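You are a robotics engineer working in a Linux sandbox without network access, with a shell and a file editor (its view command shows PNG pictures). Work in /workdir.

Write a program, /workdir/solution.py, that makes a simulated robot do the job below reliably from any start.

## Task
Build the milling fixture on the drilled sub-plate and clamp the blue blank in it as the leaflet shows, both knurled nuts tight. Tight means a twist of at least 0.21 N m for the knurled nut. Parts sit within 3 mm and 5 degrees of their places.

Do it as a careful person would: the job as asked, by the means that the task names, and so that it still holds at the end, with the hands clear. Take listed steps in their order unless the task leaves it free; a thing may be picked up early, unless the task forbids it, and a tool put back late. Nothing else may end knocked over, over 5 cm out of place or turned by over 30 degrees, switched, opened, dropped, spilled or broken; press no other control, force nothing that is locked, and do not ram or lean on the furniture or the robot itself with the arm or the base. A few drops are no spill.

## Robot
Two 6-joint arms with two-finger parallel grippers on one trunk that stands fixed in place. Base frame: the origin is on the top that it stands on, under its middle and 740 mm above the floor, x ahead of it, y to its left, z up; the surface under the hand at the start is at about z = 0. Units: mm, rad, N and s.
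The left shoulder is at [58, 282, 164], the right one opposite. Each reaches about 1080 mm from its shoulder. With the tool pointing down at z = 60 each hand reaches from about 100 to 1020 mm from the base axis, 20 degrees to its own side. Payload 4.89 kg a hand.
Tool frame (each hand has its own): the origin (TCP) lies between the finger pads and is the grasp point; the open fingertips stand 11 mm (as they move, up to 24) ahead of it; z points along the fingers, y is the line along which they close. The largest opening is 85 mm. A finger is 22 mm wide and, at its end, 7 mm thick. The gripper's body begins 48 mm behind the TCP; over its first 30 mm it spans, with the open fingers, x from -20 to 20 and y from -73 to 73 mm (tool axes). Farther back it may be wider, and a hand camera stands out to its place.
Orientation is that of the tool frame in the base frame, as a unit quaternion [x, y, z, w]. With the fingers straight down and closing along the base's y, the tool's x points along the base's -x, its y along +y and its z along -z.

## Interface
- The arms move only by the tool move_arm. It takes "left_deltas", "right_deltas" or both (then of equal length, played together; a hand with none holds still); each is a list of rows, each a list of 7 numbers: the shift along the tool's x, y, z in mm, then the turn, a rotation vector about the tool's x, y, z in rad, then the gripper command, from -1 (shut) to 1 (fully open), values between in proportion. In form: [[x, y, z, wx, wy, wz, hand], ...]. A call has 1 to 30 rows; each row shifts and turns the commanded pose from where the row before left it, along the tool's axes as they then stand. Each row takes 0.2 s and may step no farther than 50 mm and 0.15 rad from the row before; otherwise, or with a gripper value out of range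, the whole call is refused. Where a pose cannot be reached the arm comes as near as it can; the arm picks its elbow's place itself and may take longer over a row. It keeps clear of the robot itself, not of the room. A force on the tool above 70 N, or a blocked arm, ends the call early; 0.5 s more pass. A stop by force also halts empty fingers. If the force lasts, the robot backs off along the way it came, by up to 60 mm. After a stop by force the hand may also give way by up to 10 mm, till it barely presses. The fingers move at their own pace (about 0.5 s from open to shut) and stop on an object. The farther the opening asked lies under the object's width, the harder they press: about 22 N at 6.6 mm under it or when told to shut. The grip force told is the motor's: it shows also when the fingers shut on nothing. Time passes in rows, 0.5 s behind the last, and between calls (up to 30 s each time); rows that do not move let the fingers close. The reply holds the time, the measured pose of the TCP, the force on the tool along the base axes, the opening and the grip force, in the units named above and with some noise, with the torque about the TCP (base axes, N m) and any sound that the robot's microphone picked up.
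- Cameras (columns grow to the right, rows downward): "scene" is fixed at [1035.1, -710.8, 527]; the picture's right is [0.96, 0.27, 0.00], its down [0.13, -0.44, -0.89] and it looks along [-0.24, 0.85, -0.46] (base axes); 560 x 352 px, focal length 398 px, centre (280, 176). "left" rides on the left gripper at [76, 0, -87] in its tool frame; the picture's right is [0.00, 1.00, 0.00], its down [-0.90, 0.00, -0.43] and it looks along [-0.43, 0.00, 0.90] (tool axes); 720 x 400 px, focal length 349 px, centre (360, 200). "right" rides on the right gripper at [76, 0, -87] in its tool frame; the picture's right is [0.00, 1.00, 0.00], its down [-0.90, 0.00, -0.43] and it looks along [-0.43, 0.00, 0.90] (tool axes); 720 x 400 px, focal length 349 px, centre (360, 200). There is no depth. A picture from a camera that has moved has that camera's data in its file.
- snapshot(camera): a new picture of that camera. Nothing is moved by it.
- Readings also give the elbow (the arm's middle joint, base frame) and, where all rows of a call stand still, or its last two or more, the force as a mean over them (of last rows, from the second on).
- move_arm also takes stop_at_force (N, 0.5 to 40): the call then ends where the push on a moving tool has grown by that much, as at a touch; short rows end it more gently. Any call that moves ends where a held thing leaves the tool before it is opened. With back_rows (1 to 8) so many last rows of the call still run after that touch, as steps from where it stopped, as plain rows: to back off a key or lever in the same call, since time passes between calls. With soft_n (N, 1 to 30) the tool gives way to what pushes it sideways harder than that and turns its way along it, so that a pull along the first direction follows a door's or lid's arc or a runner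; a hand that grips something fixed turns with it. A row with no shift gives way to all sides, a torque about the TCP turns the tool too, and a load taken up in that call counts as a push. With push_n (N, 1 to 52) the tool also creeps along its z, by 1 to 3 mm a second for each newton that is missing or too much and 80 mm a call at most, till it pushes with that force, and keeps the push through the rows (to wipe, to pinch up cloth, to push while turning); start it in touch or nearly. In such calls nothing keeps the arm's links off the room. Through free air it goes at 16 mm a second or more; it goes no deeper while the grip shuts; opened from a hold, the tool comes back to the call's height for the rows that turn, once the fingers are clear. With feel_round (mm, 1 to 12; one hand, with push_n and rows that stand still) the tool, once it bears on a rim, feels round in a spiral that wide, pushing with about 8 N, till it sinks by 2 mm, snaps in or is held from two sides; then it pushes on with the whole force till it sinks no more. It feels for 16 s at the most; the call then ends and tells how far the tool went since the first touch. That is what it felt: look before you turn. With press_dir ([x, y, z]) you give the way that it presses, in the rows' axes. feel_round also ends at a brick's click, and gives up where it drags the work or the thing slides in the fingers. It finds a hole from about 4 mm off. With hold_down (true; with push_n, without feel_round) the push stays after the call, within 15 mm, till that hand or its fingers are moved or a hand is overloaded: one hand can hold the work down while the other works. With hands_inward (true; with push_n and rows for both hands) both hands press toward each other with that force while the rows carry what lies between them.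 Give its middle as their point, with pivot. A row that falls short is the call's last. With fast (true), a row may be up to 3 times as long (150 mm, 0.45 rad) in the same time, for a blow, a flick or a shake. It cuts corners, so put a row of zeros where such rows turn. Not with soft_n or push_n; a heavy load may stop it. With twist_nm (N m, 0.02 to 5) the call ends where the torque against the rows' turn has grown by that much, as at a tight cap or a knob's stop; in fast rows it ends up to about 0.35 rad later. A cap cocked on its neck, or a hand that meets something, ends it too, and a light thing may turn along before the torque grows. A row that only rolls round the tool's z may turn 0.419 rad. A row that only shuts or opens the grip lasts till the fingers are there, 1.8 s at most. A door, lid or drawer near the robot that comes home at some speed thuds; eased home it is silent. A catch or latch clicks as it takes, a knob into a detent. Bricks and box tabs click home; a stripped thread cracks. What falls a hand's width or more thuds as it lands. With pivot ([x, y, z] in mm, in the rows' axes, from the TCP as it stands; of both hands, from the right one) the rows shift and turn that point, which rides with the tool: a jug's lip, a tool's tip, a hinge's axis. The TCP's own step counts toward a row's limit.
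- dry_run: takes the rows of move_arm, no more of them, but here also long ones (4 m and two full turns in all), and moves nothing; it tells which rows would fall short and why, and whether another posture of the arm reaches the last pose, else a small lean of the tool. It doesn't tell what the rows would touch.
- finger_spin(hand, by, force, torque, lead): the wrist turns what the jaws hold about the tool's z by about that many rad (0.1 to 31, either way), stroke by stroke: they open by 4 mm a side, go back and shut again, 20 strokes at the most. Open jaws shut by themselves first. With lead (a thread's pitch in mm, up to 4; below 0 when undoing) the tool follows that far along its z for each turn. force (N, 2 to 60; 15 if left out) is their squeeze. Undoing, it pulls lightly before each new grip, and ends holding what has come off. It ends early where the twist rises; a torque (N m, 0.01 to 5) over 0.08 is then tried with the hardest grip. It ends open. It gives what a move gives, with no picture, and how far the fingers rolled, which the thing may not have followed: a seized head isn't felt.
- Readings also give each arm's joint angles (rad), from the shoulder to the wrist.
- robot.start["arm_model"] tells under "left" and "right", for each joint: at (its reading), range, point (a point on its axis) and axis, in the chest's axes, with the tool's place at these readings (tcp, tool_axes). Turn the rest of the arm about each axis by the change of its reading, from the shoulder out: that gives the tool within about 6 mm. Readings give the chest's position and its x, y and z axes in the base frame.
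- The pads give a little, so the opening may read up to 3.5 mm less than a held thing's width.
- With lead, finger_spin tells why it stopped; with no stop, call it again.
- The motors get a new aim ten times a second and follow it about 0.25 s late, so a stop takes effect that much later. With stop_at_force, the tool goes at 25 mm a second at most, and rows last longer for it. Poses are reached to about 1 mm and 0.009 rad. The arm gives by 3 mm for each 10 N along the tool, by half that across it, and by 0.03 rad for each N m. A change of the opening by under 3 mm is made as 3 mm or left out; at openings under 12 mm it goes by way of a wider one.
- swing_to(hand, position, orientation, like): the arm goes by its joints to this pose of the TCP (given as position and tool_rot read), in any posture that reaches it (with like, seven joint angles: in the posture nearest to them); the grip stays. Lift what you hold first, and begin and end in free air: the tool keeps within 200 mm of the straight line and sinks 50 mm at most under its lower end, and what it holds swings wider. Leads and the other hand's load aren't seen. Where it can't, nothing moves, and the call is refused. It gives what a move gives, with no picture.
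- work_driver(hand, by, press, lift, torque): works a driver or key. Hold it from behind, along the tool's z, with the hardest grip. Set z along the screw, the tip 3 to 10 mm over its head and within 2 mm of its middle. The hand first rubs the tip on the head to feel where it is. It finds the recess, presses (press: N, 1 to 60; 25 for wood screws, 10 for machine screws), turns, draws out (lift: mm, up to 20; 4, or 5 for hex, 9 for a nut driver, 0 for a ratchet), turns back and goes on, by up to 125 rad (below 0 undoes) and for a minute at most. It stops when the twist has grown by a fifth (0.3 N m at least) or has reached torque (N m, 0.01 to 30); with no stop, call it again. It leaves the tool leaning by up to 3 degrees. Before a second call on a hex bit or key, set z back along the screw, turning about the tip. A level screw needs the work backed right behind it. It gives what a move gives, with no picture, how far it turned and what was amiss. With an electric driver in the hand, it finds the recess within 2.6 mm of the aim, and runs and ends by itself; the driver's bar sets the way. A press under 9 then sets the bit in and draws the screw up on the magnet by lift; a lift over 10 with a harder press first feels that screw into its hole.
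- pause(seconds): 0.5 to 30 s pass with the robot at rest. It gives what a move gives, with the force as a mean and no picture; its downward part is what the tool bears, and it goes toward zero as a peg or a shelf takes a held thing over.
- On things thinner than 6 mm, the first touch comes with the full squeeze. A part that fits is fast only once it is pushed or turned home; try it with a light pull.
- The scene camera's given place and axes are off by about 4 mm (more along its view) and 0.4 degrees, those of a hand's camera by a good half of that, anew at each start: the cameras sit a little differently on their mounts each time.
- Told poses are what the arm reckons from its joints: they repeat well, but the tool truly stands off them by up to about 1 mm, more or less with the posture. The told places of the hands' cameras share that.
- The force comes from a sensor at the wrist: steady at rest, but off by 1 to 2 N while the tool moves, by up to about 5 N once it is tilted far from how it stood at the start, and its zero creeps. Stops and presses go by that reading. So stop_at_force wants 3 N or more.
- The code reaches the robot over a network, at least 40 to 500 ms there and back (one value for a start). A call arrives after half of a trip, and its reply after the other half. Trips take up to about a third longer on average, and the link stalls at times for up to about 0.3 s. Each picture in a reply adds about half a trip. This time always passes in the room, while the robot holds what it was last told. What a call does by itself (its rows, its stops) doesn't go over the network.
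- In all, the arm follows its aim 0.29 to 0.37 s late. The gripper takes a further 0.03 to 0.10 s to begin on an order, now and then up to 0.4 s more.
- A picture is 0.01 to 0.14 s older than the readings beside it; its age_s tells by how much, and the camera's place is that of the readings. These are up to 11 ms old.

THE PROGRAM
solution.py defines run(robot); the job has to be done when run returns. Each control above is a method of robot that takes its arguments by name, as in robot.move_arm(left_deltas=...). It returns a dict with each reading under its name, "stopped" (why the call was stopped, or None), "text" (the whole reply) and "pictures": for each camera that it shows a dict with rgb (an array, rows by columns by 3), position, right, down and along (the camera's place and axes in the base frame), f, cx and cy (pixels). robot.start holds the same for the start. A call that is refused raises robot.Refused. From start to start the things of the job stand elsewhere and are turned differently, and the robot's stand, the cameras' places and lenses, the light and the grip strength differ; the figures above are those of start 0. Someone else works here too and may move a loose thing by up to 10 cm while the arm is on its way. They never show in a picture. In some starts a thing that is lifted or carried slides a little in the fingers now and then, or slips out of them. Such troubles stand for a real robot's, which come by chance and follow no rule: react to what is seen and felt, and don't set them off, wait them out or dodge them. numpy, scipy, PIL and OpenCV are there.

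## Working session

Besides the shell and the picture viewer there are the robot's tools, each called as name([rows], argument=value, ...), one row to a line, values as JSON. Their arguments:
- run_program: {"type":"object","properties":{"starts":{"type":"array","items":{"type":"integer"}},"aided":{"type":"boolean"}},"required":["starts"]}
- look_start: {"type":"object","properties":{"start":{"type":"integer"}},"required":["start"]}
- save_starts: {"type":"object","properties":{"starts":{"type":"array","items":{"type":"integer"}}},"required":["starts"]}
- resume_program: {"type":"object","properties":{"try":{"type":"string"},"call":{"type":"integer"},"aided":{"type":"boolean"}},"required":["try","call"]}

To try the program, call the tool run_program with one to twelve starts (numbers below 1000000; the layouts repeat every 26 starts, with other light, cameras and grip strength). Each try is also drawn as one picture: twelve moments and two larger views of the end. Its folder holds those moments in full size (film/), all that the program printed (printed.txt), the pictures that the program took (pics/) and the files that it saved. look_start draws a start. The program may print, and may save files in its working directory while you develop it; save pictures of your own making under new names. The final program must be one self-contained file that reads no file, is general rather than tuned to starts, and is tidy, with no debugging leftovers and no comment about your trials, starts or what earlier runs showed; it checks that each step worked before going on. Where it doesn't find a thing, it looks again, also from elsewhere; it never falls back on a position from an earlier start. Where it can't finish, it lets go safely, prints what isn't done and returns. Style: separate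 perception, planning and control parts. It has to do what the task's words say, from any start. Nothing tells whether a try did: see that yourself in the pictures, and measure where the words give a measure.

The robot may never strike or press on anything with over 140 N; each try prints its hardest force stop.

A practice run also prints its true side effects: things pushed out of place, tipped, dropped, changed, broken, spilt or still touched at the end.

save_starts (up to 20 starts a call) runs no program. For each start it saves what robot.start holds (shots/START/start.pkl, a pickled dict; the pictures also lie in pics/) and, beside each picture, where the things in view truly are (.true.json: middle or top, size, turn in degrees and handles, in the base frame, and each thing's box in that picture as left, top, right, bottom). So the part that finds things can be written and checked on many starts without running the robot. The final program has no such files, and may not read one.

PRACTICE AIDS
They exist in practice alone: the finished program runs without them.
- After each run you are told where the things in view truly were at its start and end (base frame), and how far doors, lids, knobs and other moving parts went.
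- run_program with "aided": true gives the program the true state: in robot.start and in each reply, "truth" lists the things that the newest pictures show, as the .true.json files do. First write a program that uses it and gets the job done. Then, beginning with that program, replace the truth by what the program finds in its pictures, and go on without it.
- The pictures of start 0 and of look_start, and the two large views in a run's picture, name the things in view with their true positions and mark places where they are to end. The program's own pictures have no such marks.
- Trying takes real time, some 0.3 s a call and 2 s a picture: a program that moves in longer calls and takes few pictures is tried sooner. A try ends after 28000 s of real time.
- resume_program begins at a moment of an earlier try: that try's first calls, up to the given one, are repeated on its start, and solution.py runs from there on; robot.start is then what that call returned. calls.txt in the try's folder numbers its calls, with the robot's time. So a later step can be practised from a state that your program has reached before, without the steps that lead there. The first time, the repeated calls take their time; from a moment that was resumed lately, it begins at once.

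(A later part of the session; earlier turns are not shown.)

View /workdir/pics/m.png

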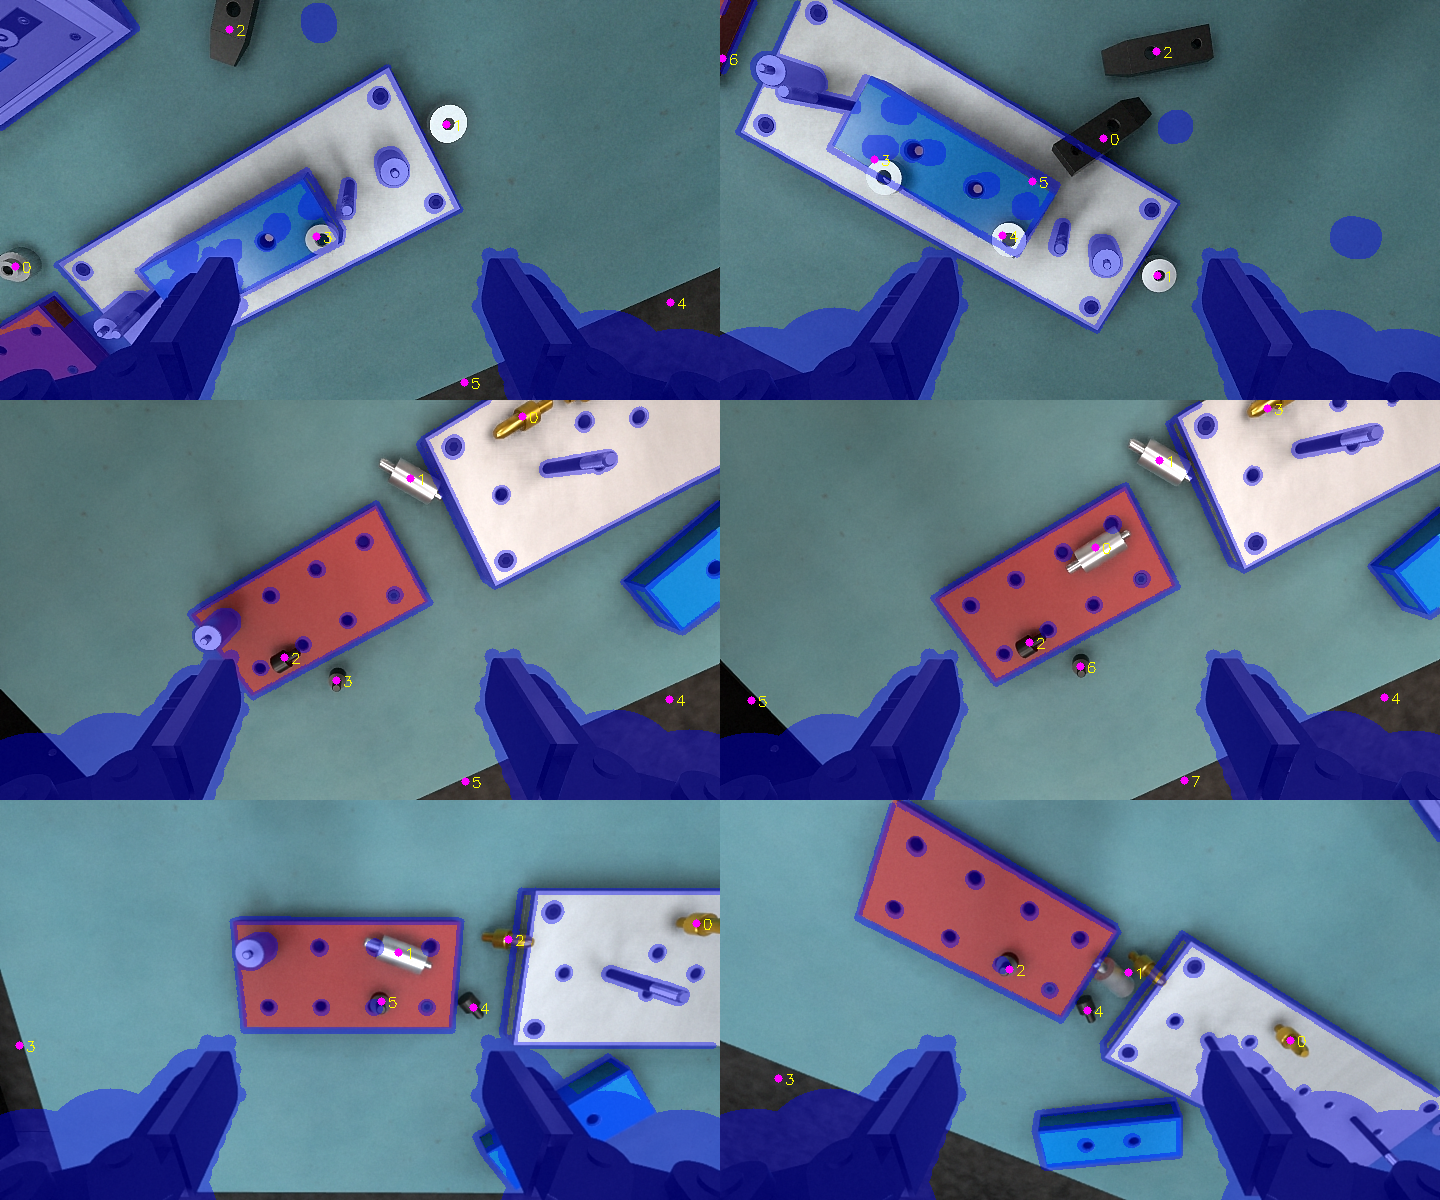

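```bash
cd /workdir && wc -l src/*.py dev/*.py && cat build.sh && cat src/a_geometry.py
```

```text
   293 src/a_geometry.py
   497 src/b_perception.py
   277 src/c_planning.py
   111 src/d_control.py
   337 src/e_job.py
    47 dev/base.py
    84 dev/debug.py
    21 dev/geo.py
    28 dev/kin.py
    51 dev/lib.py
     2 dev/show.py
    17 dev/t1.py
    17 dev/t10.py
    16 dev/t11.py
    19 dev/t12.py
    15 dev/t13.py
    13 dev/t14.py
    19 dev/t2.py
    17 dev/t3.py
    12 dev/t4.py
    25 dev/t5.py
    12 dev/t6.py
    15 dev/t7.py
     9 dev/t8.py
    29 dev/t9.py
    41 dev/x_drop.py
  2024 total
#!/bin/bash
# build.sh [final]
cd /workdir; cat src/*.py > solution.py
[ "$1" = final ] || cat dev/debug.py >> solution.py
python3 -c "import ast;ast.parse(open('solution.py').read())" && wc -l solution.py
"""Builds the milling fixture on the sub-plate and clamps the blank in it.

The file has five parts: geometry (shapes of the parts), perception (finding them in the hand
cameras' pictures), planning (reach and clearance), control (guarded motions) and the job itself.
Lengths are in mm, angles in rad, forces in N; poses are 4 x 4 matrices in the base frame.
"""
import itertools
from copy import copy
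from dataclasses import dataclass, field
from functools import cache, cached_property

import cv2
import numpy as np
from scipy.optimize import least_squares
from scipy.spatial import ConvexHull
from scipy.spatial.transform import Rotation

# ======================================================================================
# Geometry
# ======================================================================================

UP = np.array([0.0, 0.0, 1.0])
TOOL_DOWN = np.diag([-1.0, 1.0, -1.0])
deg = np.radians


def unit(v):
    return v / np.maximum(np.linalg.norm(v, axis=-1, keepdims=True), 1e-9)


def wrap(angle):
    return (angle + np.pi) % (2 * np.pi) - np.pi


def turn(vector):
    return Rotation.from_rotvec(np.asarray(vector, float)).as_matrix()


def turn_vector(matrix):
    return Rotation.from_matrix(matrix).as_rotvec()


def pose(position=(0, 0, 0), rotation=None):
    result = np.eye(4)
    result[:3, 3] = position
    if rotation is not None:
        result[:3, :3] = rotation
    return result


def flat_pose(x, y, z=0.0, yaw=0.0):
    return pose((x, y, z), turn((0, 0, yaw)))


def shifted(frame, shift):
    """The pose moved along the base axes."""
    return pose(frame[:3, 3] + shift, frame[:3, :3])


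def inverse(frame):
    return pose(-frame[:3, :3].T @ frame[:3, 3], frame[:3, :3].T)


def apply(frame, points):
    return np.asarray(points, float) @ frame[:3, :3].T + frame[:3, 3]


def yaw_of(frame):
    return np.arctan2(frame[1, 0], frame[0, 0])


def apart(a, b):
    """Horizontal distance of two poses."""
    return float(np.linalg.norm(a[:2, 3] - b[:2, 3]))


def align(a, b):
    """The smallest rotation that takes direction a to direction b."""
    axis = np.cross(a, b)
    return turn(unit(axis) * np.arctan2(np.linalg.norm(axis), a @ b))


class Round:
    """An upright cylinder or cone, from radius r at z0 to r_top at z1."""

    def __init__(self, r, z0, z1, r_top=None, at=(0.0, 0.0), rims=(True, True)):
        self.r, self.z0, self.z1 = r, z0, z1
        self.r_top = r if r_top is None else r_top
        self.at, self.rims = np.array(at, float), rims
        self.corners = np.vstack([circle(*at, z0, r, 8.0), circle(*at, z1, self.r_top, 8.0)])[:, :3]

    def distance(self, points):
        side = np.linalg.norm(points[..., :2] - self.at, axis=-1) - max(self.r, self.r_top)
        end = np.maximum(self.z0 - points[..., 2], points[..., 2] - self.z1)
        return np.hypot(np.maximum(side, 0), np.maximum(end, 0)) + np.minimum(np.maximum(side, end), 0)

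    def hides(self, eye, points, grow):
        ray, start = points - eye, eye[:2] - self.at
        a, b = (ray[:, :2] ** 2).sum(1) + 1e-9, ray[:, :2] @ start
        square = b * b - a * (start @ start - (min(self.r, self.r_top) + grow) ** 2)
        root = np.sqrt(np.maximum(square, 0))
        ends = (np.array([[self.z0 - grow], [self.z1 + grow]]) - eye[2]) / (ray[:, 2] + 1e-9)
        enter = np.maximum((-b - root) / a, ends.min(0))
        leave = np.minimum((-b + root) / a, ends.max(0))
        return (square > 0) & (np.maximum(enter, 0) < np.minimum(leave, 1))

    def edges(self, eye, step):
        found = [circle(*self.at, z, r, step)
                 for z, r, drawn in zip((self.z0, self.z1), (self.r, self.r_top), self.rims) if drawn]
        toward = eye[:2] - self.at
        spread = np.arccos(min(1.0, self.r / max(np.linalg.norm(toward), 1e-6)))
        for sign in (-1, 1):
            angle = np.arctan2(toward[1], toward[0]) + sign * spread
            way = np.array([np.cos(angle), np.sin(angle)])
            found.append(segment((*(self.at + way * self.r), self.z0),
                                 (*(self.at + way * self.r_top), self.z1), step))
        return found


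class Block:
    """The convex hull of some corners."""

    BEVELS = unit(np.array([v for v in itertools.product((-2, -1, 0, 1, 2), repeat=3)
                            if max(map(abs, v)) == 2], float))

    def __init__(self, corners, drawn=True):
        self.corners = np.array(corners, float)
        hull = ConvexHull(self.corners)
        self.faces = np.unique(hull.equations.round(6), axis=0)
        self.normals = np.vstack([self.faces[:, :3], self.BEVELS])
        self.support = (self.corners @ self.normals.T).max(0)
        on_face = np.abs(self.corners @ self.faces[:, :3].T + self.faces[:, 3]) < 0.01
        pairs = itertools.combinations(range(len(self.corners)), 2) if drawn else ()
        self.lines = [self.corners[[i, j]] for i, j in pairs if (on_face[i] & on_face[j]).sum() >= 2]

    def distance(self, points):
        return (points @ self.normals.T - self.support).max(-1)

    def hides(self, eye, points, grow):
        height = self.faces[:, :3] @ eye + self.faces[:, 3] - grow
        rate = (points - eye) @ self.faces[:, :3].T + 1e-9
        crossing = -height / rate
        enter = np.where(rate < 0, crossing, 0).max(1)
        leave = np.where(rate > 0, crossing, 1).min(1)
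        return np.maximum(enter, 0) < np.minimum(leave, 1)

    def edges(self, eye, step):
        return [segment(a, b, step) for a, b in self.lines]


def box(half_x, half_y, z0, z1, drawn=True):
    return Block(list(itertools.product((-half_x, half_x), (-half_y, half_y), (z0, z1))), drawn)


def circle(x, y, z, r, step):
    """A level circle in short pieces, each a row of its middle and its span."""
    angle = np.linspace(0, 2 * np.pi, max(16, int(2 * np.pi * r / step)), endpoint=False)
    cos, sin, zero = r * np.cos(angle), r * np.sin(angle), np.zeros_like(angle)
    return np.stack([x + cos, y + sin, z + zero, -sin * angle[1], cos * angle[1], zero], 1)


def segment(a, b, step):
    """A straight line in short pieces, each a row of its middle and its span."""
    a, b = np.array(a, float), np.array(b, float)
    count = int(np.clip(np.linalg.norm(b - a) / step, 1, 40))
    share = (np.arange(count)[:, None] + 0.5) / count
    return np.hstack([a + share * (b - a), np.tile((b - a) / count, (count, 1))])


class Shape:
    """Convex solids, with the rims of holes as (x, y, z, radius) and further lines as pairs of ends."""

    def __init__(self, solids, holes=(), lines=(), step=1.5):
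        self.solids, self.step = solids, step
        self.marks = [circle(*hole, 1.5) for hole in holes] + [segment(*line, step) for line in lines]
        corners = np.vstack([solid.corners for solid in solids])
        self.low, self.high = corners.min(0), corners.max(0)
        self.middle = (self.low + self.high) / 2
        self.radius = np.linalg.norm(self.high - self.low) / 2
        self.skin = np.vstack([edge[:, :3] for solid in solids for edge in solid.edges(UP * 1e3, 8.0)]
                              + [segment(*line, 8.0)[:, :3] for line in lines]
                              + [corners] + [(x, y, self.low[2]) for x, y, _, _ in holes])

    def distance(self, points):
        return np.min([solid.distance(points) for solid in self.solids], axis=0)

    def hides(self, eye, points, grow):
        return np.any([solid.hides(eye, points, grow) for solid in self.solids], axis=0)

    def outline(self, eye):
        """The pieces (n x 6) of the edges that show from the eye."""
        edges = np.vstack([edge for solid in self.solids for edge in solid.edges(eye, self.step)] + self.marks)
        return edges[~self.hides(eye, edges[:, :3] + 1.5 * unit(eye - edges[:, :3]), -0.25)]


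# The sub-plate's frame: origin on the table, x along its length toward the single rest button.
PLATE_TOP, STUD_TOP, RACK_TOP, SHANK = 24.0, 90.0, 18.0, 12.0
BUTTON_HOLES = [(58.0, 0.0), (-58.0, -16.0), (-58.0, 16.0)]
PIN_HOLES = [(24.0, 0.0), (-24.0, 0.0)]
POST_HOLES = [(128.0, 0.0), (-128.0, 0.0)]
STUDS = [(92.0, 0.0), (-92.0, 0.0)]
RACK_HOLES = [(x, y) for x in (-66.0, -22.0, 22.0, 66.0) for y in (-25.0, 25.0)]
SCREWS = [(x, y) for x in (-145.0, 145.0) for y in (-47.0, 47.0)]
STRAP_STUD_HOLE, STRAP_HEEL_HOLE = 5.0, -31.0
STAND_TOP, STAND_FOOT, STAND_HEEL = np.array([(-55.5, 0.0, 264.5), (98.0, 0.0, 0.0), (-97.3, 0.0, 2.0)])
STAND_SIDE = np.array([0.0, 214.0, 0.0])
STAND_LINES = ([(edge - STAND_SIDE, edge + STAND_SIDE) for edge in (STAND_TOP, STAND_FOOT, STAND_HEEL)]
               + [(STAND_FOOT + side, end + side) for end in (STAND_TOP, STAND_HEEL)
                  for side in (STAND_SIDE, -STAND_SIDE)])


def peg(*solids):
    """A part whose origin is the shoulder above its shank."""
    return Shape([Round(3.9, -SHANK + 1, 0, rims=(True, False)), *solids])


def across(points, half_width):
    return [(x, sign * half_width, z) for x, z in points for sign in (-1, 1)]


# Loose parts have their origin in the middle of their underside; a strap's nose points along x.
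SHAPES = {
    "plate": Shape([box(160, 62, 0, PLATE_TOP)] + [Round(4, PLATE_TOP, STUD_TOP - 3, at=at) for at in STUDS],
                   [(*at, PLATE_TOP - 0.7, 4.5) for at in BUTTON_HOLES + PIN_HOLES + POST_HOLES]
                   + [(*at, PLATE_TOP + 0.2, 6.0) for at in SCREWS], step=4),
    "rack": Shape([box(88, 45, 0, RACK_TOP)], [(*at, RACK_TOP - 0.5, 4.5) for at in RACK_HOLES], step=4),
    "button": peg(Round(8, 0, 12)),
    "pin": peg(Round(8, 0, 10), Round(5, 10, 24, rims=(True, False)), Round(5, 24, 28, 3.5, rims=(False, True))),
    "post": peg(Round(10, 0, 36), Round(3, 36, 43)),
    "blank": Shape([box(72, 27, 0, 24)], [(*at, 23.5, 5.7) for at in PIN_HOLES], step=3),
    "strap": Shape([Block(across([(-43, 0), (-43, 12), (23, 0), (23, 12)], 13) + across([(43, 0), (43, 5)], 9))],
                   [(STRAP_STUD_HOLE, 0, 11.7, 5.5), (STRAP_HEEL_HOLE, 0, 11.7, 4.5)], step=2),
    "washer": Shape([Round(11.5, 0, 8)], [(0, 0, 7.7, 4.7)]),
    "nut": Shape([Round(10, 0, 6, rims=(True, False)), Round(15, 6, 18)], [(0, 0, 17.7, 4.2)]),
    "stand": Shape([Block(across([(98, 0), (-54.3, 265), (-56.7, 263.6), (95, 0)], 214), drawn=False),
                    box(96, 214, 0, 2, drawn=False),
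                    Block(across([(90, 0), (-90, 0), (-40, 228)], 135), drawn=False)], lines=STAND_LINES, step=10),
}
PEGS, BLOCKS = ("button", "pin", "post"), ("blank", "strap")
WIDTHS = {"button": 16.0, "pin": 16.0, "post": 20.0, "blank": 54.0, "strap": 26.0, "washer": 23.0, "nut": 30.0}


@dataclass(eq=False)
class Body:
    """A thing in the room, where it was last seen."""
    kind: str
    pose: np.ndarray
    shape: Shape = field(default=None, repr=False)

    def __post_init__(self):
        self.shape = self.shape or SHAPES[self.kind]

    @property
    def middle(self):
        return apply(self.pose, self.shape.middle)

    def distance(self, points, radii=0.0, horizon=40.0):
        """Distance from spheres; beyond the horizon it is that of the bounding box."""
        local = apply(inverse(self.pose), points)
        outside = np.maximum(np.maximum(self.shape.low - local, local - self.shape.high), 0)
        result = np.sqrt((outside ** 2).sum(-1))
        near = result - radii < horizon
        if near.any():
            result[near] = self.shape.distance(local[near])
        return result - radii


def fingertip(gap):
    """How far the fingertips stand ahead of the TCP; the linkage carries them forward as they shut."""
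    return np.sqrt(57.5 ** 2 - (gap / 2 - 5.7) ** 2) - 33.0


def finger_spheres(gap):
    """Both fingers as spheres (x, y, z, radius) in the tool frame."""
    half, tip = gap / 2, fingertip(gap)
    one = [(x, half + y, tip, 0) for x in (-11, 0, 11) for y in (0, 7)]
    one += [(x, half + 3.7, tip - z, 3.7) for x in (-7.4, -2.5, 2.5, 7.4) for z in (3.7, 9, 15, 21, 27, 33)]
    one += [(x, half + 7, tip - z, 6.5) for x in (-4.5, 4.5) for z in (12, 20, 28, 36)]
    one += [(x, half + 24, tip - 50, 10) for x in (-5, 5)]
    for share in (0.0, 0.3, 0.6):
        one += [(x, (half + 9) * (1 - share) + 13 * share, (tip - 46) * (1 - share) - 78 * share, 9)
                for x in (-11, 0, 11)]
    for share in (0.35, 0.7, 1.0):
        one.append((0, (half + 24) * (1 - share) + (55 + gap / 12) * share,
                    (tip - 50) * (1 - share) - (63 + gap / 3.6) * share, 14))
    one = np.array(one, float)
    return np.vstack([one, one * (1, -1, 1, 1)])


PALM_SPHERES = np.array([(0, -24, -74, 22), (0, 24, -74, 22), (0, 0, -68, 21), (0, 0, -120, 46),
                         (0, 0, -160, 44), (0, 0, -200, 44), (0, 0, -245, 48), (0, 0, -270, 44),
                         (80, -9, -92, 21), (80, 9, -92, 21), (55, 0, -108, 12),
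                         (-46, -10, -98, 24), (-46, 10, -98, 24)], float)
```

```bash
cd /workdir && cat src/b_perception.py
```

```text
# ======================================================================================
# Perception
# ======================================================================================

class View:
    """One picture, with its camera's pose (x right, y down, z along) and the hand that took it."""

    def __init__(self, picture, mount_error=np.eye(4), tool=None, gap=85.0):
        axes = np.stack([picture["right"], picture["down"], picture["along"]], 1)
        self.told = pose(picture["position"], Rotation.from_matrix(axes).as_matrix())
        self.camera = self.told @ mount_error
        self.f, self.centre = picture["f"], np.array([picture["cx"], picture["cy"]]) - 0.5
        self.rgb = cv2.GaussianBlur(picture["rgb"].astype(np.float32), (0, 0), 0.7)
        self.size = np.array(self.rgb.shape[1::-1])
        self.tool, self.gap = tool, gap

    @property
    def eye(self):
        return self.camera[:3, 3]

    def pixels(self, local):
        """Pixels of points given in the camera's frame."""
        return self.centre + self.f * local[..., :2] / np.maximum(local[..., 2:], 1.0)

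    def project(self, points):
        return self.pixels(apply(inverse(self.camera), points))

    def on_level(self, pixels, z):
        """Where the rays through these pixels meet a level plane."""
        flat = (np.asarray(pixels, float) - self.centre) / self.f
        rays = np.concatenate([flat, np.ones_like(flat[..., :1])], -1) @ self.camera[:3, :3].T
        return self.eye + rays * ((z - self.eye[2]) / np.minimum(rays[..., 2:], -1e-3))

    def sample(self, pixels, image=None):
        pixels = pixels.astype(np.float32)
        return cv2.remap(self.rgb if image is None else image, pixels[..., 0], pixels[..., 1],
                         cv2.INTER_LINEAR, borderMode=cv2.BORDER_REPLICATE)

    def hand_mask(self, margin=1.0):
        """The pixels that the fingers cover."""
        mask = np.zeros(self.rgb.shape[:2], np.uint8)
        if self.tool is not None:
            spheres = finger_spheres(self.gap)
            local = apply(inverse(self.camera) @ self.tool, spheres[:, :3])
            radii = self.f * (spheres[:, 3] + margin) * np.linalg.norm(local, axis=1) / local[:, 2] ** 2
            for (u, v), radius, depth in zip(self.pixels(local), radii, local[:, 2]):
                if depth > 20:
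                    cv2.circle(mask, (round(u), round(v)), round(radius), 1, -1)
        return mask > 0

    def shows(self, points, blockers=()):
        """Which points lie in the picture with neither a finger nor a body before them."""
        pixels = self.project(points)
        clear = np.all((pixels > 3) & (pixels < self.size - 4), axis=1)
        if self.tool is not None:
            spheres = finger_spheres(self.gap)
            centres = apply(self.tool, spheres[:, :3]) - self.eye
            length = np.linalg.norm(points - self.eye, axis=1, keepdims=True)
            along = np.clip(((points - self.eye) / length) @ centres.T, 0, length)
            reach = ((points - self.eye) / length) @ centres.T
            square = (centres ** 2).sum(1) - 2 * along * reach + along ** 2
            clear &= np.all(square > (spheres[:, 3] + 1.3) ** 2, axis=1)
        for body in blockers:
            back = inverse(body.pose)
            lifted = points + 3.0 * unit(self.eye - points)
            clear &= ~body.shape.hides(apply(back, self.eye), apply(back, lifted), 0.4)
        return clear & (points[:, 2] > -3)

    def visible_edges(self, shape, frame, blockers):
        edges = shape.outline(apply(inverse(frame), self.eye))
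        return edges[self.shows(apply(frame, edges[:, :3]), blockers)] if len(edges) else edges

    def edge_pixels(self, edges, to_camera):
        """Pixels of edge points, and the edges' normals in the picture."""
        pixels = self.pixels(apply(to_camera, edges[:, :3]))
        tangents = unit(self.pixels(apply(to_camera, edges[:, :3] + 0.2 * edges[:, 3:])) - pixels)
        return pixels, tangents[:, ::-1] * (1, -1)

    def contrast(self, pixels, normals):
        """How strongly the colour changes along the normals, relative to the brightness there."""
        before, after = self.sample(pixels - 0.8 * normals), self.sample(pixels + 0.8 * normals)
        return np.linalg.norm(after - before, axis=-1) / ((after + before).mean(-1) / 2 + 45)

    @cached_property
    def edge_maps(self):
        """For each of some directions, how surely each pixel lies on an edge with that normal."""
        right, down = (cv2.Sobel(self.rgb, -1, *order, scale=0.2) for order in ((1, 0), (0, 1)))
        brightness = self.rgb.mean(2) + 45
        return np.array([edge_support(np.linalg.norm(right * np.cos(a) + down * np.sin(a), axis=2) / brightness)
                         for a in np.arange(12) * np.pi / 12], np.float32)

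    def agreement(self, edges, frame, shifts):
        """For each shift (base axes), the share of the pieces of an outline that lie on edges."""
        edges = edges[::1 + len(edges) // 120]
        _, normals = self.edge_pixels(edges, inverse(self.camera) @ frame)
        ways = np.round(np.arctan2(normals[:, 1], normals[:, 0]) * 12 / np.pi).astype(int) % 12
        local = apply(inverse(self.camera) @ frame, edges[:, :3])[None] + (shifts @ self.camera[:3, :3])[:, None]
        pixels = np.clip(np.round(self.pixels(local)), 0, self.size - 1).astype(int)
        return self.edge_maps[ways, pixels[..., 1], pixels[..., 0]].mean(1)


EDGE_CONTRAST = 0.10


def edge_support(contrast):
    return contrast ** 2 / (contrast ** 2 + EDGE_CONTRAST ** 2)


def nearest_edges(view, pixels, normals, reach):
    """Offset of the best edge within reach along each normal, and how sure that edge is."""
    offsets = np.arange(-reach - 0.5, reach + 0.6, 0.5)
    contrast = view.contrast(pixels[:, None] + offsets[None, :, None] * normals[:, None], normals[:, None])
    left, middle, right = contrast[:, :-2], contrast[:, 1:-1], contrast[:, 2:]
    merit = np.sqrt(middle) * ((middle >= left) & (middle > right)) * np.exp(-(offsets[1:-1] / reach) ** 2)
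    rows, best = np.arange(len(pixels)), merit.argmax(1)
    left, middle, right = left[rows, best], middle[rows, best], right[rows, best]
    fine = 0.25 * (right - left) / np.maximum(2 * middle - left - right, 1e-6)
    return offsets[1:-1][best] + np.clip(fine, -0.5, 0.5), edge_support(middle) * (merit[rows, best] > 0)


def fit_edges(views, edges, to_camera, spread, reaches=(4, 3, 2, 2, 1.5)):
    """Fits parameters, zero at first, so that each view's edges lie on edges of its picture.

    to_camera(parameters, view) places the edges before the camera; spread is the parameters'
    standard deviation before the fit. Returns the parameters and the share of edges matched.
    """
    spread = np.asarray(spread, float)
    values, quality = np.zeros(len(spread)), 0.0
    pairs = [(view, part) for view, part in zip(views, edges) if len(part)]
    for reach in reaches if pairs else ():
        slopes, offsets, weights = [], [], []
        for view, part in pairs:
            pixels, normals = view.edge_pixels(part, to_camera(values, view))
            offset, weight = nearest_edges(view, pixels, normals, reach)
            moved = [view.pixels(apply(to_camera(values + nudge, view), part[:, :3]))
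                     for nudge in np.diag(spread * 0.01)]
            slopes.append(np.stack([((m - pixels) * normals).sum(1) * 100 for m in moved], 1))
            offsets.append(offset)
            weights.append(weight)
        slope, offset, weight = np.vstack(slopes), np.concatenate(offsets), np.concatenate(weights)
        step = np.zeros(len(spread))
        for _ in range(5):
            trust = weight / (1 + ((offset - slope @ step) / (0.35 * reach)) ** 2)
            step = np.linalg.solve((slope.T * trust) @ slope + np.eye(len(spread)),
                                   (slope.T * trust) @ offset - values / spread)
        values = values + step * spread
        quality = float(np.mean(weight * np.exp(-0.5 * ((offset - slope @ step) / 0.8) ** 2)))
    return values, quality


def nudged(frame, values, axes=np.eye(3), about=None):
    """The pose shifted by values[:3] and turned by values[3:], both along the given axes."""
    about = frame[:3, 3] if about is None else about
    rotation = turn(axes @ values[3:])
    return pose(about + axes @ values[:3] + rotation @ (frame[:3, 3] - about), rotation @ frame[:3, :3])


def best_shift(view, shape, frame, blockers, shifts):
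    """The shift (of those given, base axes) that brings a shape's outline best onto edges."""
    edges = view.visible_edges(shape, frame, blockers)
    if len(edges) < 12:
        return frame, 0.0
    scores = view.agreement(edges, frame, shifts)
    return shifted(frame, shifts[scores.argmax()]), float(scores.max())


def grid(span, step, a=(1, 0, 0), b=(0, 1, 0)):
    ticks = np.arange(-round(span / step), round(span / step) + 1) * step
    return (ticks[:, None, None] * np.array(a) + ticks[None, :, None] * np.array(b)).reshape(-1, 3)


def refine(views, shape, frame, blockers, spread, axes=np.eye(3), about=None, reaches=(4, 3, 2, 2, 1.5)):
    """Fits a pose to the pictures; spread holds the uncertainty of its three shifts and turns."""
    edges = [view.visible_edges(shape, frame, blockers) for view in views]
    if sum(map(len, edges)) < 12:
        return frame, 0.0
    values, quality = fit_edges(views, edges, lambda v, view: inverse(view.camera) @ nudged(frame, v, axes, about),
                                np.maximum(spread, 1e-6), reaches)
    return nudged(frame, values, axes, about), quality


def locate(view, kind, frame, blockers, span=5.0, yaw_span=0.0):
    """Finds a resting part close to where it is expected. Returns its pose and the fit's quality."""
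    shape = SHAPES[kind]
    step = max(0.7, np.linalg.norm(frame[:3, 3] - view.eye) / view.f * 1.3)
    yaws = np.linspace(-yaw_span, yaw_span, 1 + 2 * int(yaw_span / deg(2)))
    tries = [best_shift(view, shape, nudged(frame, np.array([0, 0, 0, 0, 0, yaw])), blockers, grid(span, step))
             for yaw in yaws]
    frame = max(tries, key=lambda found: found[1])[0]
    return refine([view], shape, frame, blockers, (3, 3, 0.1, 0, 0, 0.05 if yaw_span else 0), reaches=(2.5, 2, 1.5))


def dark_spots(view):
    """Pixels of small round spots that are much darker than what surrounds them."""
    grey = view.rgb.mean(2)
    around = cv2.morphologyEx(grey, cv2.MORPH_CLOSE, np.ones((25, 25), np.uint8))
    count, _, stats, centres = cv2.connectedComponentsWithStats((grey < 0.62 * around).astype(np.uint8))
    width, height, area = stats[1:, 2], stats[1:, 3], stats[1:, 4]
    keep = (area > 12) & (area < 500) & (area > 0.55 * width * height) & (np.abs(np.log(width / height)) < 0.6)
    return centres[1:][keep]


def find_plate(view):
    """The sub-plate's pose from its pattern of holes, or None."""
    pattern = np.array(BUTTON_HOLES + PIN_HOLES + POST_HOLES + SCREWS) @ (1, 1j)
    spots = view.on_level(dark_spots(view), PLATE_TOP)[:, :2] @ (1, 1j)
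    best, most = None, 7.0
    for i, j in itertools.permutations(range(len(spots)), 2):
        for m, n in ((3, 6), (4, 5), (0, 4), (5, 6), (7, 10), (8, 9)):
            factor = (spots[j] - spots[i]) / (pattern[n] - pattern[m])
            if abs(abs(factor) - 1) < 0.035:
                origin = spots[i] - factor * pattern[m]
                miss = np.abs(origin + factor * pattern[:, None] - spots).min(1)
                matched = np.exp(-(miss / 4) ** 2).sum()
                if matched > most:
                    best, most = flat_pose(origin.real, origin.imag, 0, np.angle(factor)), matched
    return best


def calibrate(views, plate, blockers):
    """Finds how a hand's camera truly sits on its mount, from several views of the sub-plate.

    Returns that error as a pose in the camera's frame, the plate's pose and the fit's quality.
    """
    shape, spread = SHAPES["plate"], np.array([2.5] * 3 + [0.005] * 3 + [4, 4, 0.05, 1e-4, 1e-4, 0.02])
    points, pixels = [], []
    for view in views:
        seen = locate(view, "plate", plate, blockers, span=9, yaw_span=deg(2))[0]
        seen = refine([view], shape, seen, blockers, (3, 3, 3, 0.005, 0.005, 0.01), reaches=(4, 4, 3, 2, 1.5))[0]
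        points.append(view.visible_edges(shape, seen, blockers))
        pixels.append(view.project(apply(seen, points[-1][:, :3])))

    def to_camera(values, view):
        return inverse(view.told @ nudged(np.eye(4), values[:6])) @ nudged(plate, values[6:])

    def misfit(scaled):
        errors = [view.pixels(apply(to_camera(scaled * spread, view), edges[:, :3])) - wanted
                  for view, edges, wanted in zip(views, points, pixels)]
        return np.concatenate([error.ravel() * 0.3 for error in errors] + [scaled])

    rough = least_squares(misfit, np.zeros(12)).x * spread
    fine, quality = fit_edges(views, points, lambda v, view: to_camera(rough + v, view), spread / 2, (2, 1.5, 1.5))
    return nudged(np.eye(4), (rough + fine)[:6]), nudged(plate, (rough + fine)[6:]), quality


def hue(rgb):
    """Red and blue against green, which shade hardly changes."""
    logs = np.log(rgb + 10.0)
    return logs[..., ::2] - logs[..., 1:2]


@dataclass
class Palette:
    """The hues of the table and of bare metal, as one camera sees them."""
    table: np.ndarray
    metal: np.ndarray

    @classmethod
    def around(cls, view, plate):
        points = grid(220, 10)
        inside = (abs(points[:, 0]) < 150) & (abs(points[:, 1]) < 55)
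        beside = (abs(points[:, 1]) > 85) & (abs(points[:, 1]) < 130)
        samples = [apply(plate, points[beside]), apply(plate, points[inside] + PLATE_TOP * UP)]
        return cls(*(np.median(hue(view.sample(view.project(p[view.shows(p)])[None])[0]), axis=0) for p in samples))

    def classes(self, view):
        """Masks of the pixels that are grey or warm, blue, and red."""
        hues = hue(cv2.GaussianBlur(view.rgb, (0, 0), 0.8))
        way = self.metal - self.table
        greyness = (hues - self.table) @ way / (way @ way)
        red = hues[..., 0] - self.metal[0] > 0.45
        return greyness > 0.55, (hues[..., 1] - self.table[1] > 0.2) & (greyness < 0.3), red


def footprint(view, bodies, grow=3, solids=slice(None)):
    """The pixels that these bodies cover."""
    mask = np.zeros(view.rgb.shape[:2], np.uint8)
    for body in bodies:
        for solid in body.shape.solids[solids]:
            local = apply(inverse(view.camera) @ body.pose, solid.corners)
            if local[:, 2].min() > 10:
                cv2.fillConvexPoly(mask, cv2.convexHull(view.pixels(local).clip(-2e4, 2e4).astype(np.int32)), 1)
    return cv2.dilate(mask, np.ones((2 * grow + 1,) * 2, np.uint8)) > 0


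def blobs(view, mask, level):
    """The mask's patches as rectangles on a level: pose (x along the longer side), length, width."""
    mask = cv2.morphologyEx((mask & ~view.hand_mask(2.0)).astype(np.uint8), cv2.MORPH_OPEN, np.ones((3, 3), np.uint8))
    for contour in cv2.findContours(mask, cv2.RETR_EXTERNAL, cv2.CHAIN_APPROX_SIMPLE)[0]:
        if cv2.contourArea(contour) > 25:
            centre, sides, angle = cv2.minAreaRect(view.on_level(contour[:, 0], level)[:, :2].astype(np.float32))
            yield flat_pose(*centre, 0, deg(angle + 90 * (sides[1] > sides[0]))), max(sides), min(sides)


GOOD_FIT = 0.45


def find_loose(view, palette, fixed):
    """The blank, straps, washers and nuts that lie on the table, as (quality, Body)."""
    grey, blue, _ = palette.classes(view)
    free = ~footprint(view, fixed)
    guesses = [[("blank", frame)] for frame, length, width in blobs(view, blue & free, 12)
               if 100 < length < 190 and 35 < width < 95]
    for frame, length, width in blobs(view, grey & free, 10):
        if 62 < length < 115 and 16 < width < 50:
            guesses.append([("strap", frame), ("strap", frame @ flat_pose(0, 0, 0, np.pi))])
        elif 15 < length < 55 and width > 12:
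            guesses.append([("washer", frame), ("nut", frame)])
    found = []
    for options in guesses:
        fits = [(kind, *locate(view, kind, frame, fixed, *SEARCH[kind])) for kind, frame in options]
        kind, frame, quality = max(fits, key=lambda fit: fit[2])
        if quality > GOOD_FIT:
            found.append((quality, Body(kind, frame)))
    return found


SEARCH = {"blank": (16, deg(8)), "strap": (12, deg(8)), "washer": (7, 0), "nut": (12, 0)}


def find_rack(view, palette):
    """The red rack that holds the pegs, or None."""
    for frame, length, width in blobs(view, palette.classes(view)[2], RACK_TOP / 2):
        if 150 < length < 230 and 70 < width < 130:
            frame, quality = locate(view, "rack", frame, [], 14, deg(4))
            if quality > GOOD_FIT:
                return Body("rack", frame)
    return None


def find_pegs(view, rack, counts):
    """The pegs that stand in the rack; the more intricate kinds claim their places first."""
    holes = [rack.pose @ pose((*at, RACK_TOP)) for at in RACK_HOLES]
    found = []
    for kind in ("post", "pin", "button"):
        fits = sorted((locate(view, kind, hole, [rack], 4.0) for hole in holes), key=lambda fit: -fit[1])
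        wanted = len(found) + counts[kind]
        for frame, quality in fits:
            if len(found) < wanted and quality > GOOD_FIT and all(apart(frame, b.pose) > 25 for b in found):
                found.append(Body(kind, frame))
    return found


def accounted_for(view, bodies):
    """The pixels in which the fingers and the known bodies explain any edge."""
    flat = [body for body in bodies if body.kind in ("plate", "rack", "blank")]
    mask = footprint(view, [body for body in bodies if body not in flat], 2)
    mask = (mask | footprint(view, flat, 2, slice(1, None)) | view.hand_mask(2.5)).astype(np.uint8)
    for body in flat:
        edges = view.visible_edges(body.shape, body.pose, [other for other in flat if other is not body])
        ends = [view.project(apply(body.pose, edges[:, :3] + half * edges[:, 3:])) for half in (-0.6, 0.6)]
        cv2.polylines(mask, np.round(np.stack(ends, 1)).astype(np.int32), False, 1, 5)
        for rim in body.shape.marks:
            local = apply(inverse(view.camera) @ body.pose, rim[:, :3])
            if local[:, 2].min() > 10:
                cv2.fillConvexPoly(mask, np.round(view.pixels(local)).astype(np.int32), 1)
    return mask > 0


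def find_strays(view, palette, bodies):
    """Points where something small shows that is not a known body, the most distinct first."""
    grey, blue, _ = palette.classes(view)
    known, covered = accounted_for(view, bodies), footprint(view, bodies, 2)
    edges = (view.edge_maps.max(0) > 0.7) & ~known
    mask = cv2.morphologyEx(((edges & covered) | ((grey | blue) & ~covered & ~known)).astype(np.uint8),
                            cv2.MORPH_CLOSE, cv2.getStructuringElement(cv2.MORPH_ELLIPSE, (11, 11)))
    found = []
    for contour in cv2.findContours(mask, cv2.RETR_LIST, cv2.CHAIN_APPROX_SIMPLE)[0]:
        centre, sides, _ = cv2.minAreaRect(contour)
        ray = np.array([view.on_level(centre, z) for z in np.arange(110.0, 7.0, -2.0)])
        landed = np.min([body.distance(ray) for body in bodies], axis=0) < 8
        point = ray[landed.argmax() if landed.any() else -1]
        scale = np.linalg.norm(point - view.eye) / view.f
        if min(sides) * scale > 6 and 11 < max(sides) * scale < 190 and cv2.contourArea(contour, True) < 0:
            patch = cv2.drawContours(np.zeros_like(mask), [contour], 0, 1, -1) > 0
            found.append(((edges & patch).sum() * scale ** 2, point))
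    return [point for weight, point in sorted(found, key=lambda item: -item[0]) if weight > 25]


@cache
def attitudes(kind):
    """Rotations that cover the ways in which a dropped part may come to lie."""
    if kind not in BLOCKS:
        return [turn((0, 0, yaw)) @ turn((0, tilt, 0)) for tilt in deg(np.arange(0, 181, 15))
                for yaw in np.linspace(0, 2 * np.pi, 1 + int(36 * np.sin(tilt)), endpoint=False)]
    rolls, yaws = ((0, 25, -25, 90), np.arange(0, 180, 4)) if kind == "blank" else (
        (0, 25, -25, 90, -90, 155, -155, 180), np.arange(0, 360, 6))
    tilts = list(itertools.product((0, 20, -20, 42, -42), rolls)) + [(-90, 0)]
    return [Rotation.from_euler("ZYX", (yaw, *tilt), degrees=True).as_matrix() for yaw in yaws for tilt in tilts]


def identify(views, kind, point, bodies):
    """Fits a part that lies near a point, in any attitude, to views from several sides.

    Returns its pose and the fit's quality.
    """
    shape, coarse = SHAPES[kind], []
    for view in views:
        coarse.append(copy(view))
        novel = np.where(accounted_for(view, bodies), np.float32(0.2), view.edge_maps)
        coarse[-1].edge_maps = np.array([cv2.GaussianBlur(layer, (0, 0), 1.2) for layer in novel])

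    def outline(view, frame):
        return shape.outline(apply(inverse(frame), view.eye))

    def best_of(shifts, frame, some_views):
        scores = sum(view.agreement(outline(view, frame), frame, shifts) for view in some_views)
        return shifted(frame, shifts[scores.argmax()]), scores.max()

    def best_few(fits, count):
        return [frame for frame, _ in sorted(fits, key=lambda fit: -fit[1])[:count]]

    def toward_eye(frame):
        middle = apply(frame, shape.middle)
        return (np.arange(3.0, 112.0, 1.5) - middle[2])[:, None] * (views[0].eye - middle) / (views[0].eye - middle)[2]

    def polish(frame):
        for reaches in ((5, 4, 3), (3, 2, 2, 1.5)):
            spread = (3, 3, 3, 0.12, 0.12, 0.12 * (kind in BLOCKS))
            frame = refine(views, shape, frame, bodies, spread, frame[:3, :3], apply(frame, shape.middle), reaches)[0]
        return frame, explains(views, Body(kind, frame), bodies)

    aside = grid(9 + 0.3 * shape.radius, 1.6)
    frames = [pose(point - rotation @ shape.middle, rotation) for rotation in attitudes(kind)]
    frames = best_few([best_of(aside, frame, coarse[:1]) for frame in frames], 250)
    frames = best_few([best_of(toward_eye(frame), frame, coarse) for frame in frames], 30)
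    return max(map(polish, frames), key=lambda fit: fit[1])


def explains(views, part, bodies):
    """How well a part's outline lies on edges, and how few unexplained edges it leaves beside it."""
    scores = []
    for view in views:
        outline = part.shape.outline(apply(inverse(part.pose), view.eye))
        edges = view.visible_edges(part.shape, part.pose, bodies)
        if len(edges) < 12:
            scores.append(0.2)
            continue
        pixels, normals = view.edge_pixels(edges, inverse(view.camera) @ part.pose)
        offset, weight = nearest_edges(view, pixels, normals, 1.5)
        matched = (weight * np.exp(-0.5 * (offset / 0.8) ** 2)).sum() + 0.3 * (len(outline) - len(edges))
        novel = (view.edge_maps.max(0) > 0.7) & ~accounted_for(view, bodies)
        covered = (novel & footprint(view, [part], 2)).sum() / (1.0 + (novel & footprint(view, [part], 10)).sum())
        scores.append(matched / len(outline) * covered)
    return float(np.mean(scores))


def stand_quality(view, frame):
    """How well a leaflet stand's lines lie on edges, be they faint; the weaker lines count most."""
    shares = []
    for line in STAND_LINES:
        edges = segment(*line, 8.0)
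        edges = edges[view.shows(apply(frame, edges[:, :3]), [Body("stand", frame)])]
        if len(edges) > 5:
            pixels, normals = view.edge_pixels(edges, inverse(view.camera) @ frame)
            spots = pixels[None] + np.arange(-1.5, 1.6, 0.5)[:, None, None] * normals
            change = np.linalg.norm(np.median(view.sample(spots + normals) - view.sample(spots - normals), axis=1), axis=1)
            steady = edge_support(2.5 * change.max() / (view.sample(spots).mean() + 45))
            shares.append(min(steady, edge_support(2.5 * view.contrast(spots, normals[None]).max(0)).mean()))
    return float(np.mean(sorted(shares)[:3])) if len(shares) >= 4 else 0.0


def refit_stand(view, frame):
    for _ in range(2):
        frame = refine([view], SHAPES["stand"], frame, [], (8, 8, 0.05, 0, 0, 0.03), reaches=(5, 4, 3, 2))[0]
    return frame, stand_quality(view, frame)


def find_stand(view, others):
    """The leaflet stand that the view shows best, fitted from one of its long level edges, or None."""
    grey = np.clip(view.rgb.mean(2), 0, 255).astype(np.uint8)
    segments = cv2.createLineSegmentDetector().detect(grey)[0]
    segments = np.zeros((0, 2, 2)) if segments is None else segments.reshape(-1, 2, 2)
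    segments = segments[np.argsort(-np.linalg.norm(segments[:, 0] - segments[:, 1], axis=1))[:30]]
    shape, guesses = SHAPES["stand"], []
    for ends, edge in itertools.product(segments, (STAND_TOP, STAND_FOOT, STAND_HEEL)):
        a, b = view.on_level(ends, edge[2])
        spare = STAND_SIDE[1] + 15 - np.linalg.norm(b - a) / 2
        for quarter in (-1, 1) if 0 < spare < 185 else ():
            yaw = np.arctan2(b[1] - a[1], b[0] - a[0]) + quarter * np.pi / 2
            slides = np.linspace(-spare, spare, 101)[:, None] * unit(b - a)
            guesses.append(best_shift(view, shape, flat_pose(*(a + b) / 2, yaw) @ pose(-edge), [], slides))
    plausible = [frame for frame, _ in sorted(guesses, key=lambda guess: -guess[1])
                 if view.shows(apply(frame, STAND_TOP + np.outer((-0.8, 0.8), STAND_SIDE))).all()
                 and all(other.distance(apply(frame, shape.skin)).min() > 5 for other in others)]
    fits = [refit_stand(view, frame) for frame in plausible[:12]]
    frame, quality = max(fits, key=lambda fit: fit[1], default=(None, 0.0))
    return Body("stand", frame) if quality > GOOD_FIT else None


def find_held(view, load):
    """Where a held part sits in the tool frame, and the fit's quality."""
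    frame, quality = refine([view], load.shape, view.tool @ load.pose, [], (1.0, 0.4, 0.3, 0.002, 0.03, 0.004),
                            view.tool[:3, :3], reaches=(5, 4, 3, 2, 1.5))
    return inverse(view.tool) @ frame, quality
```

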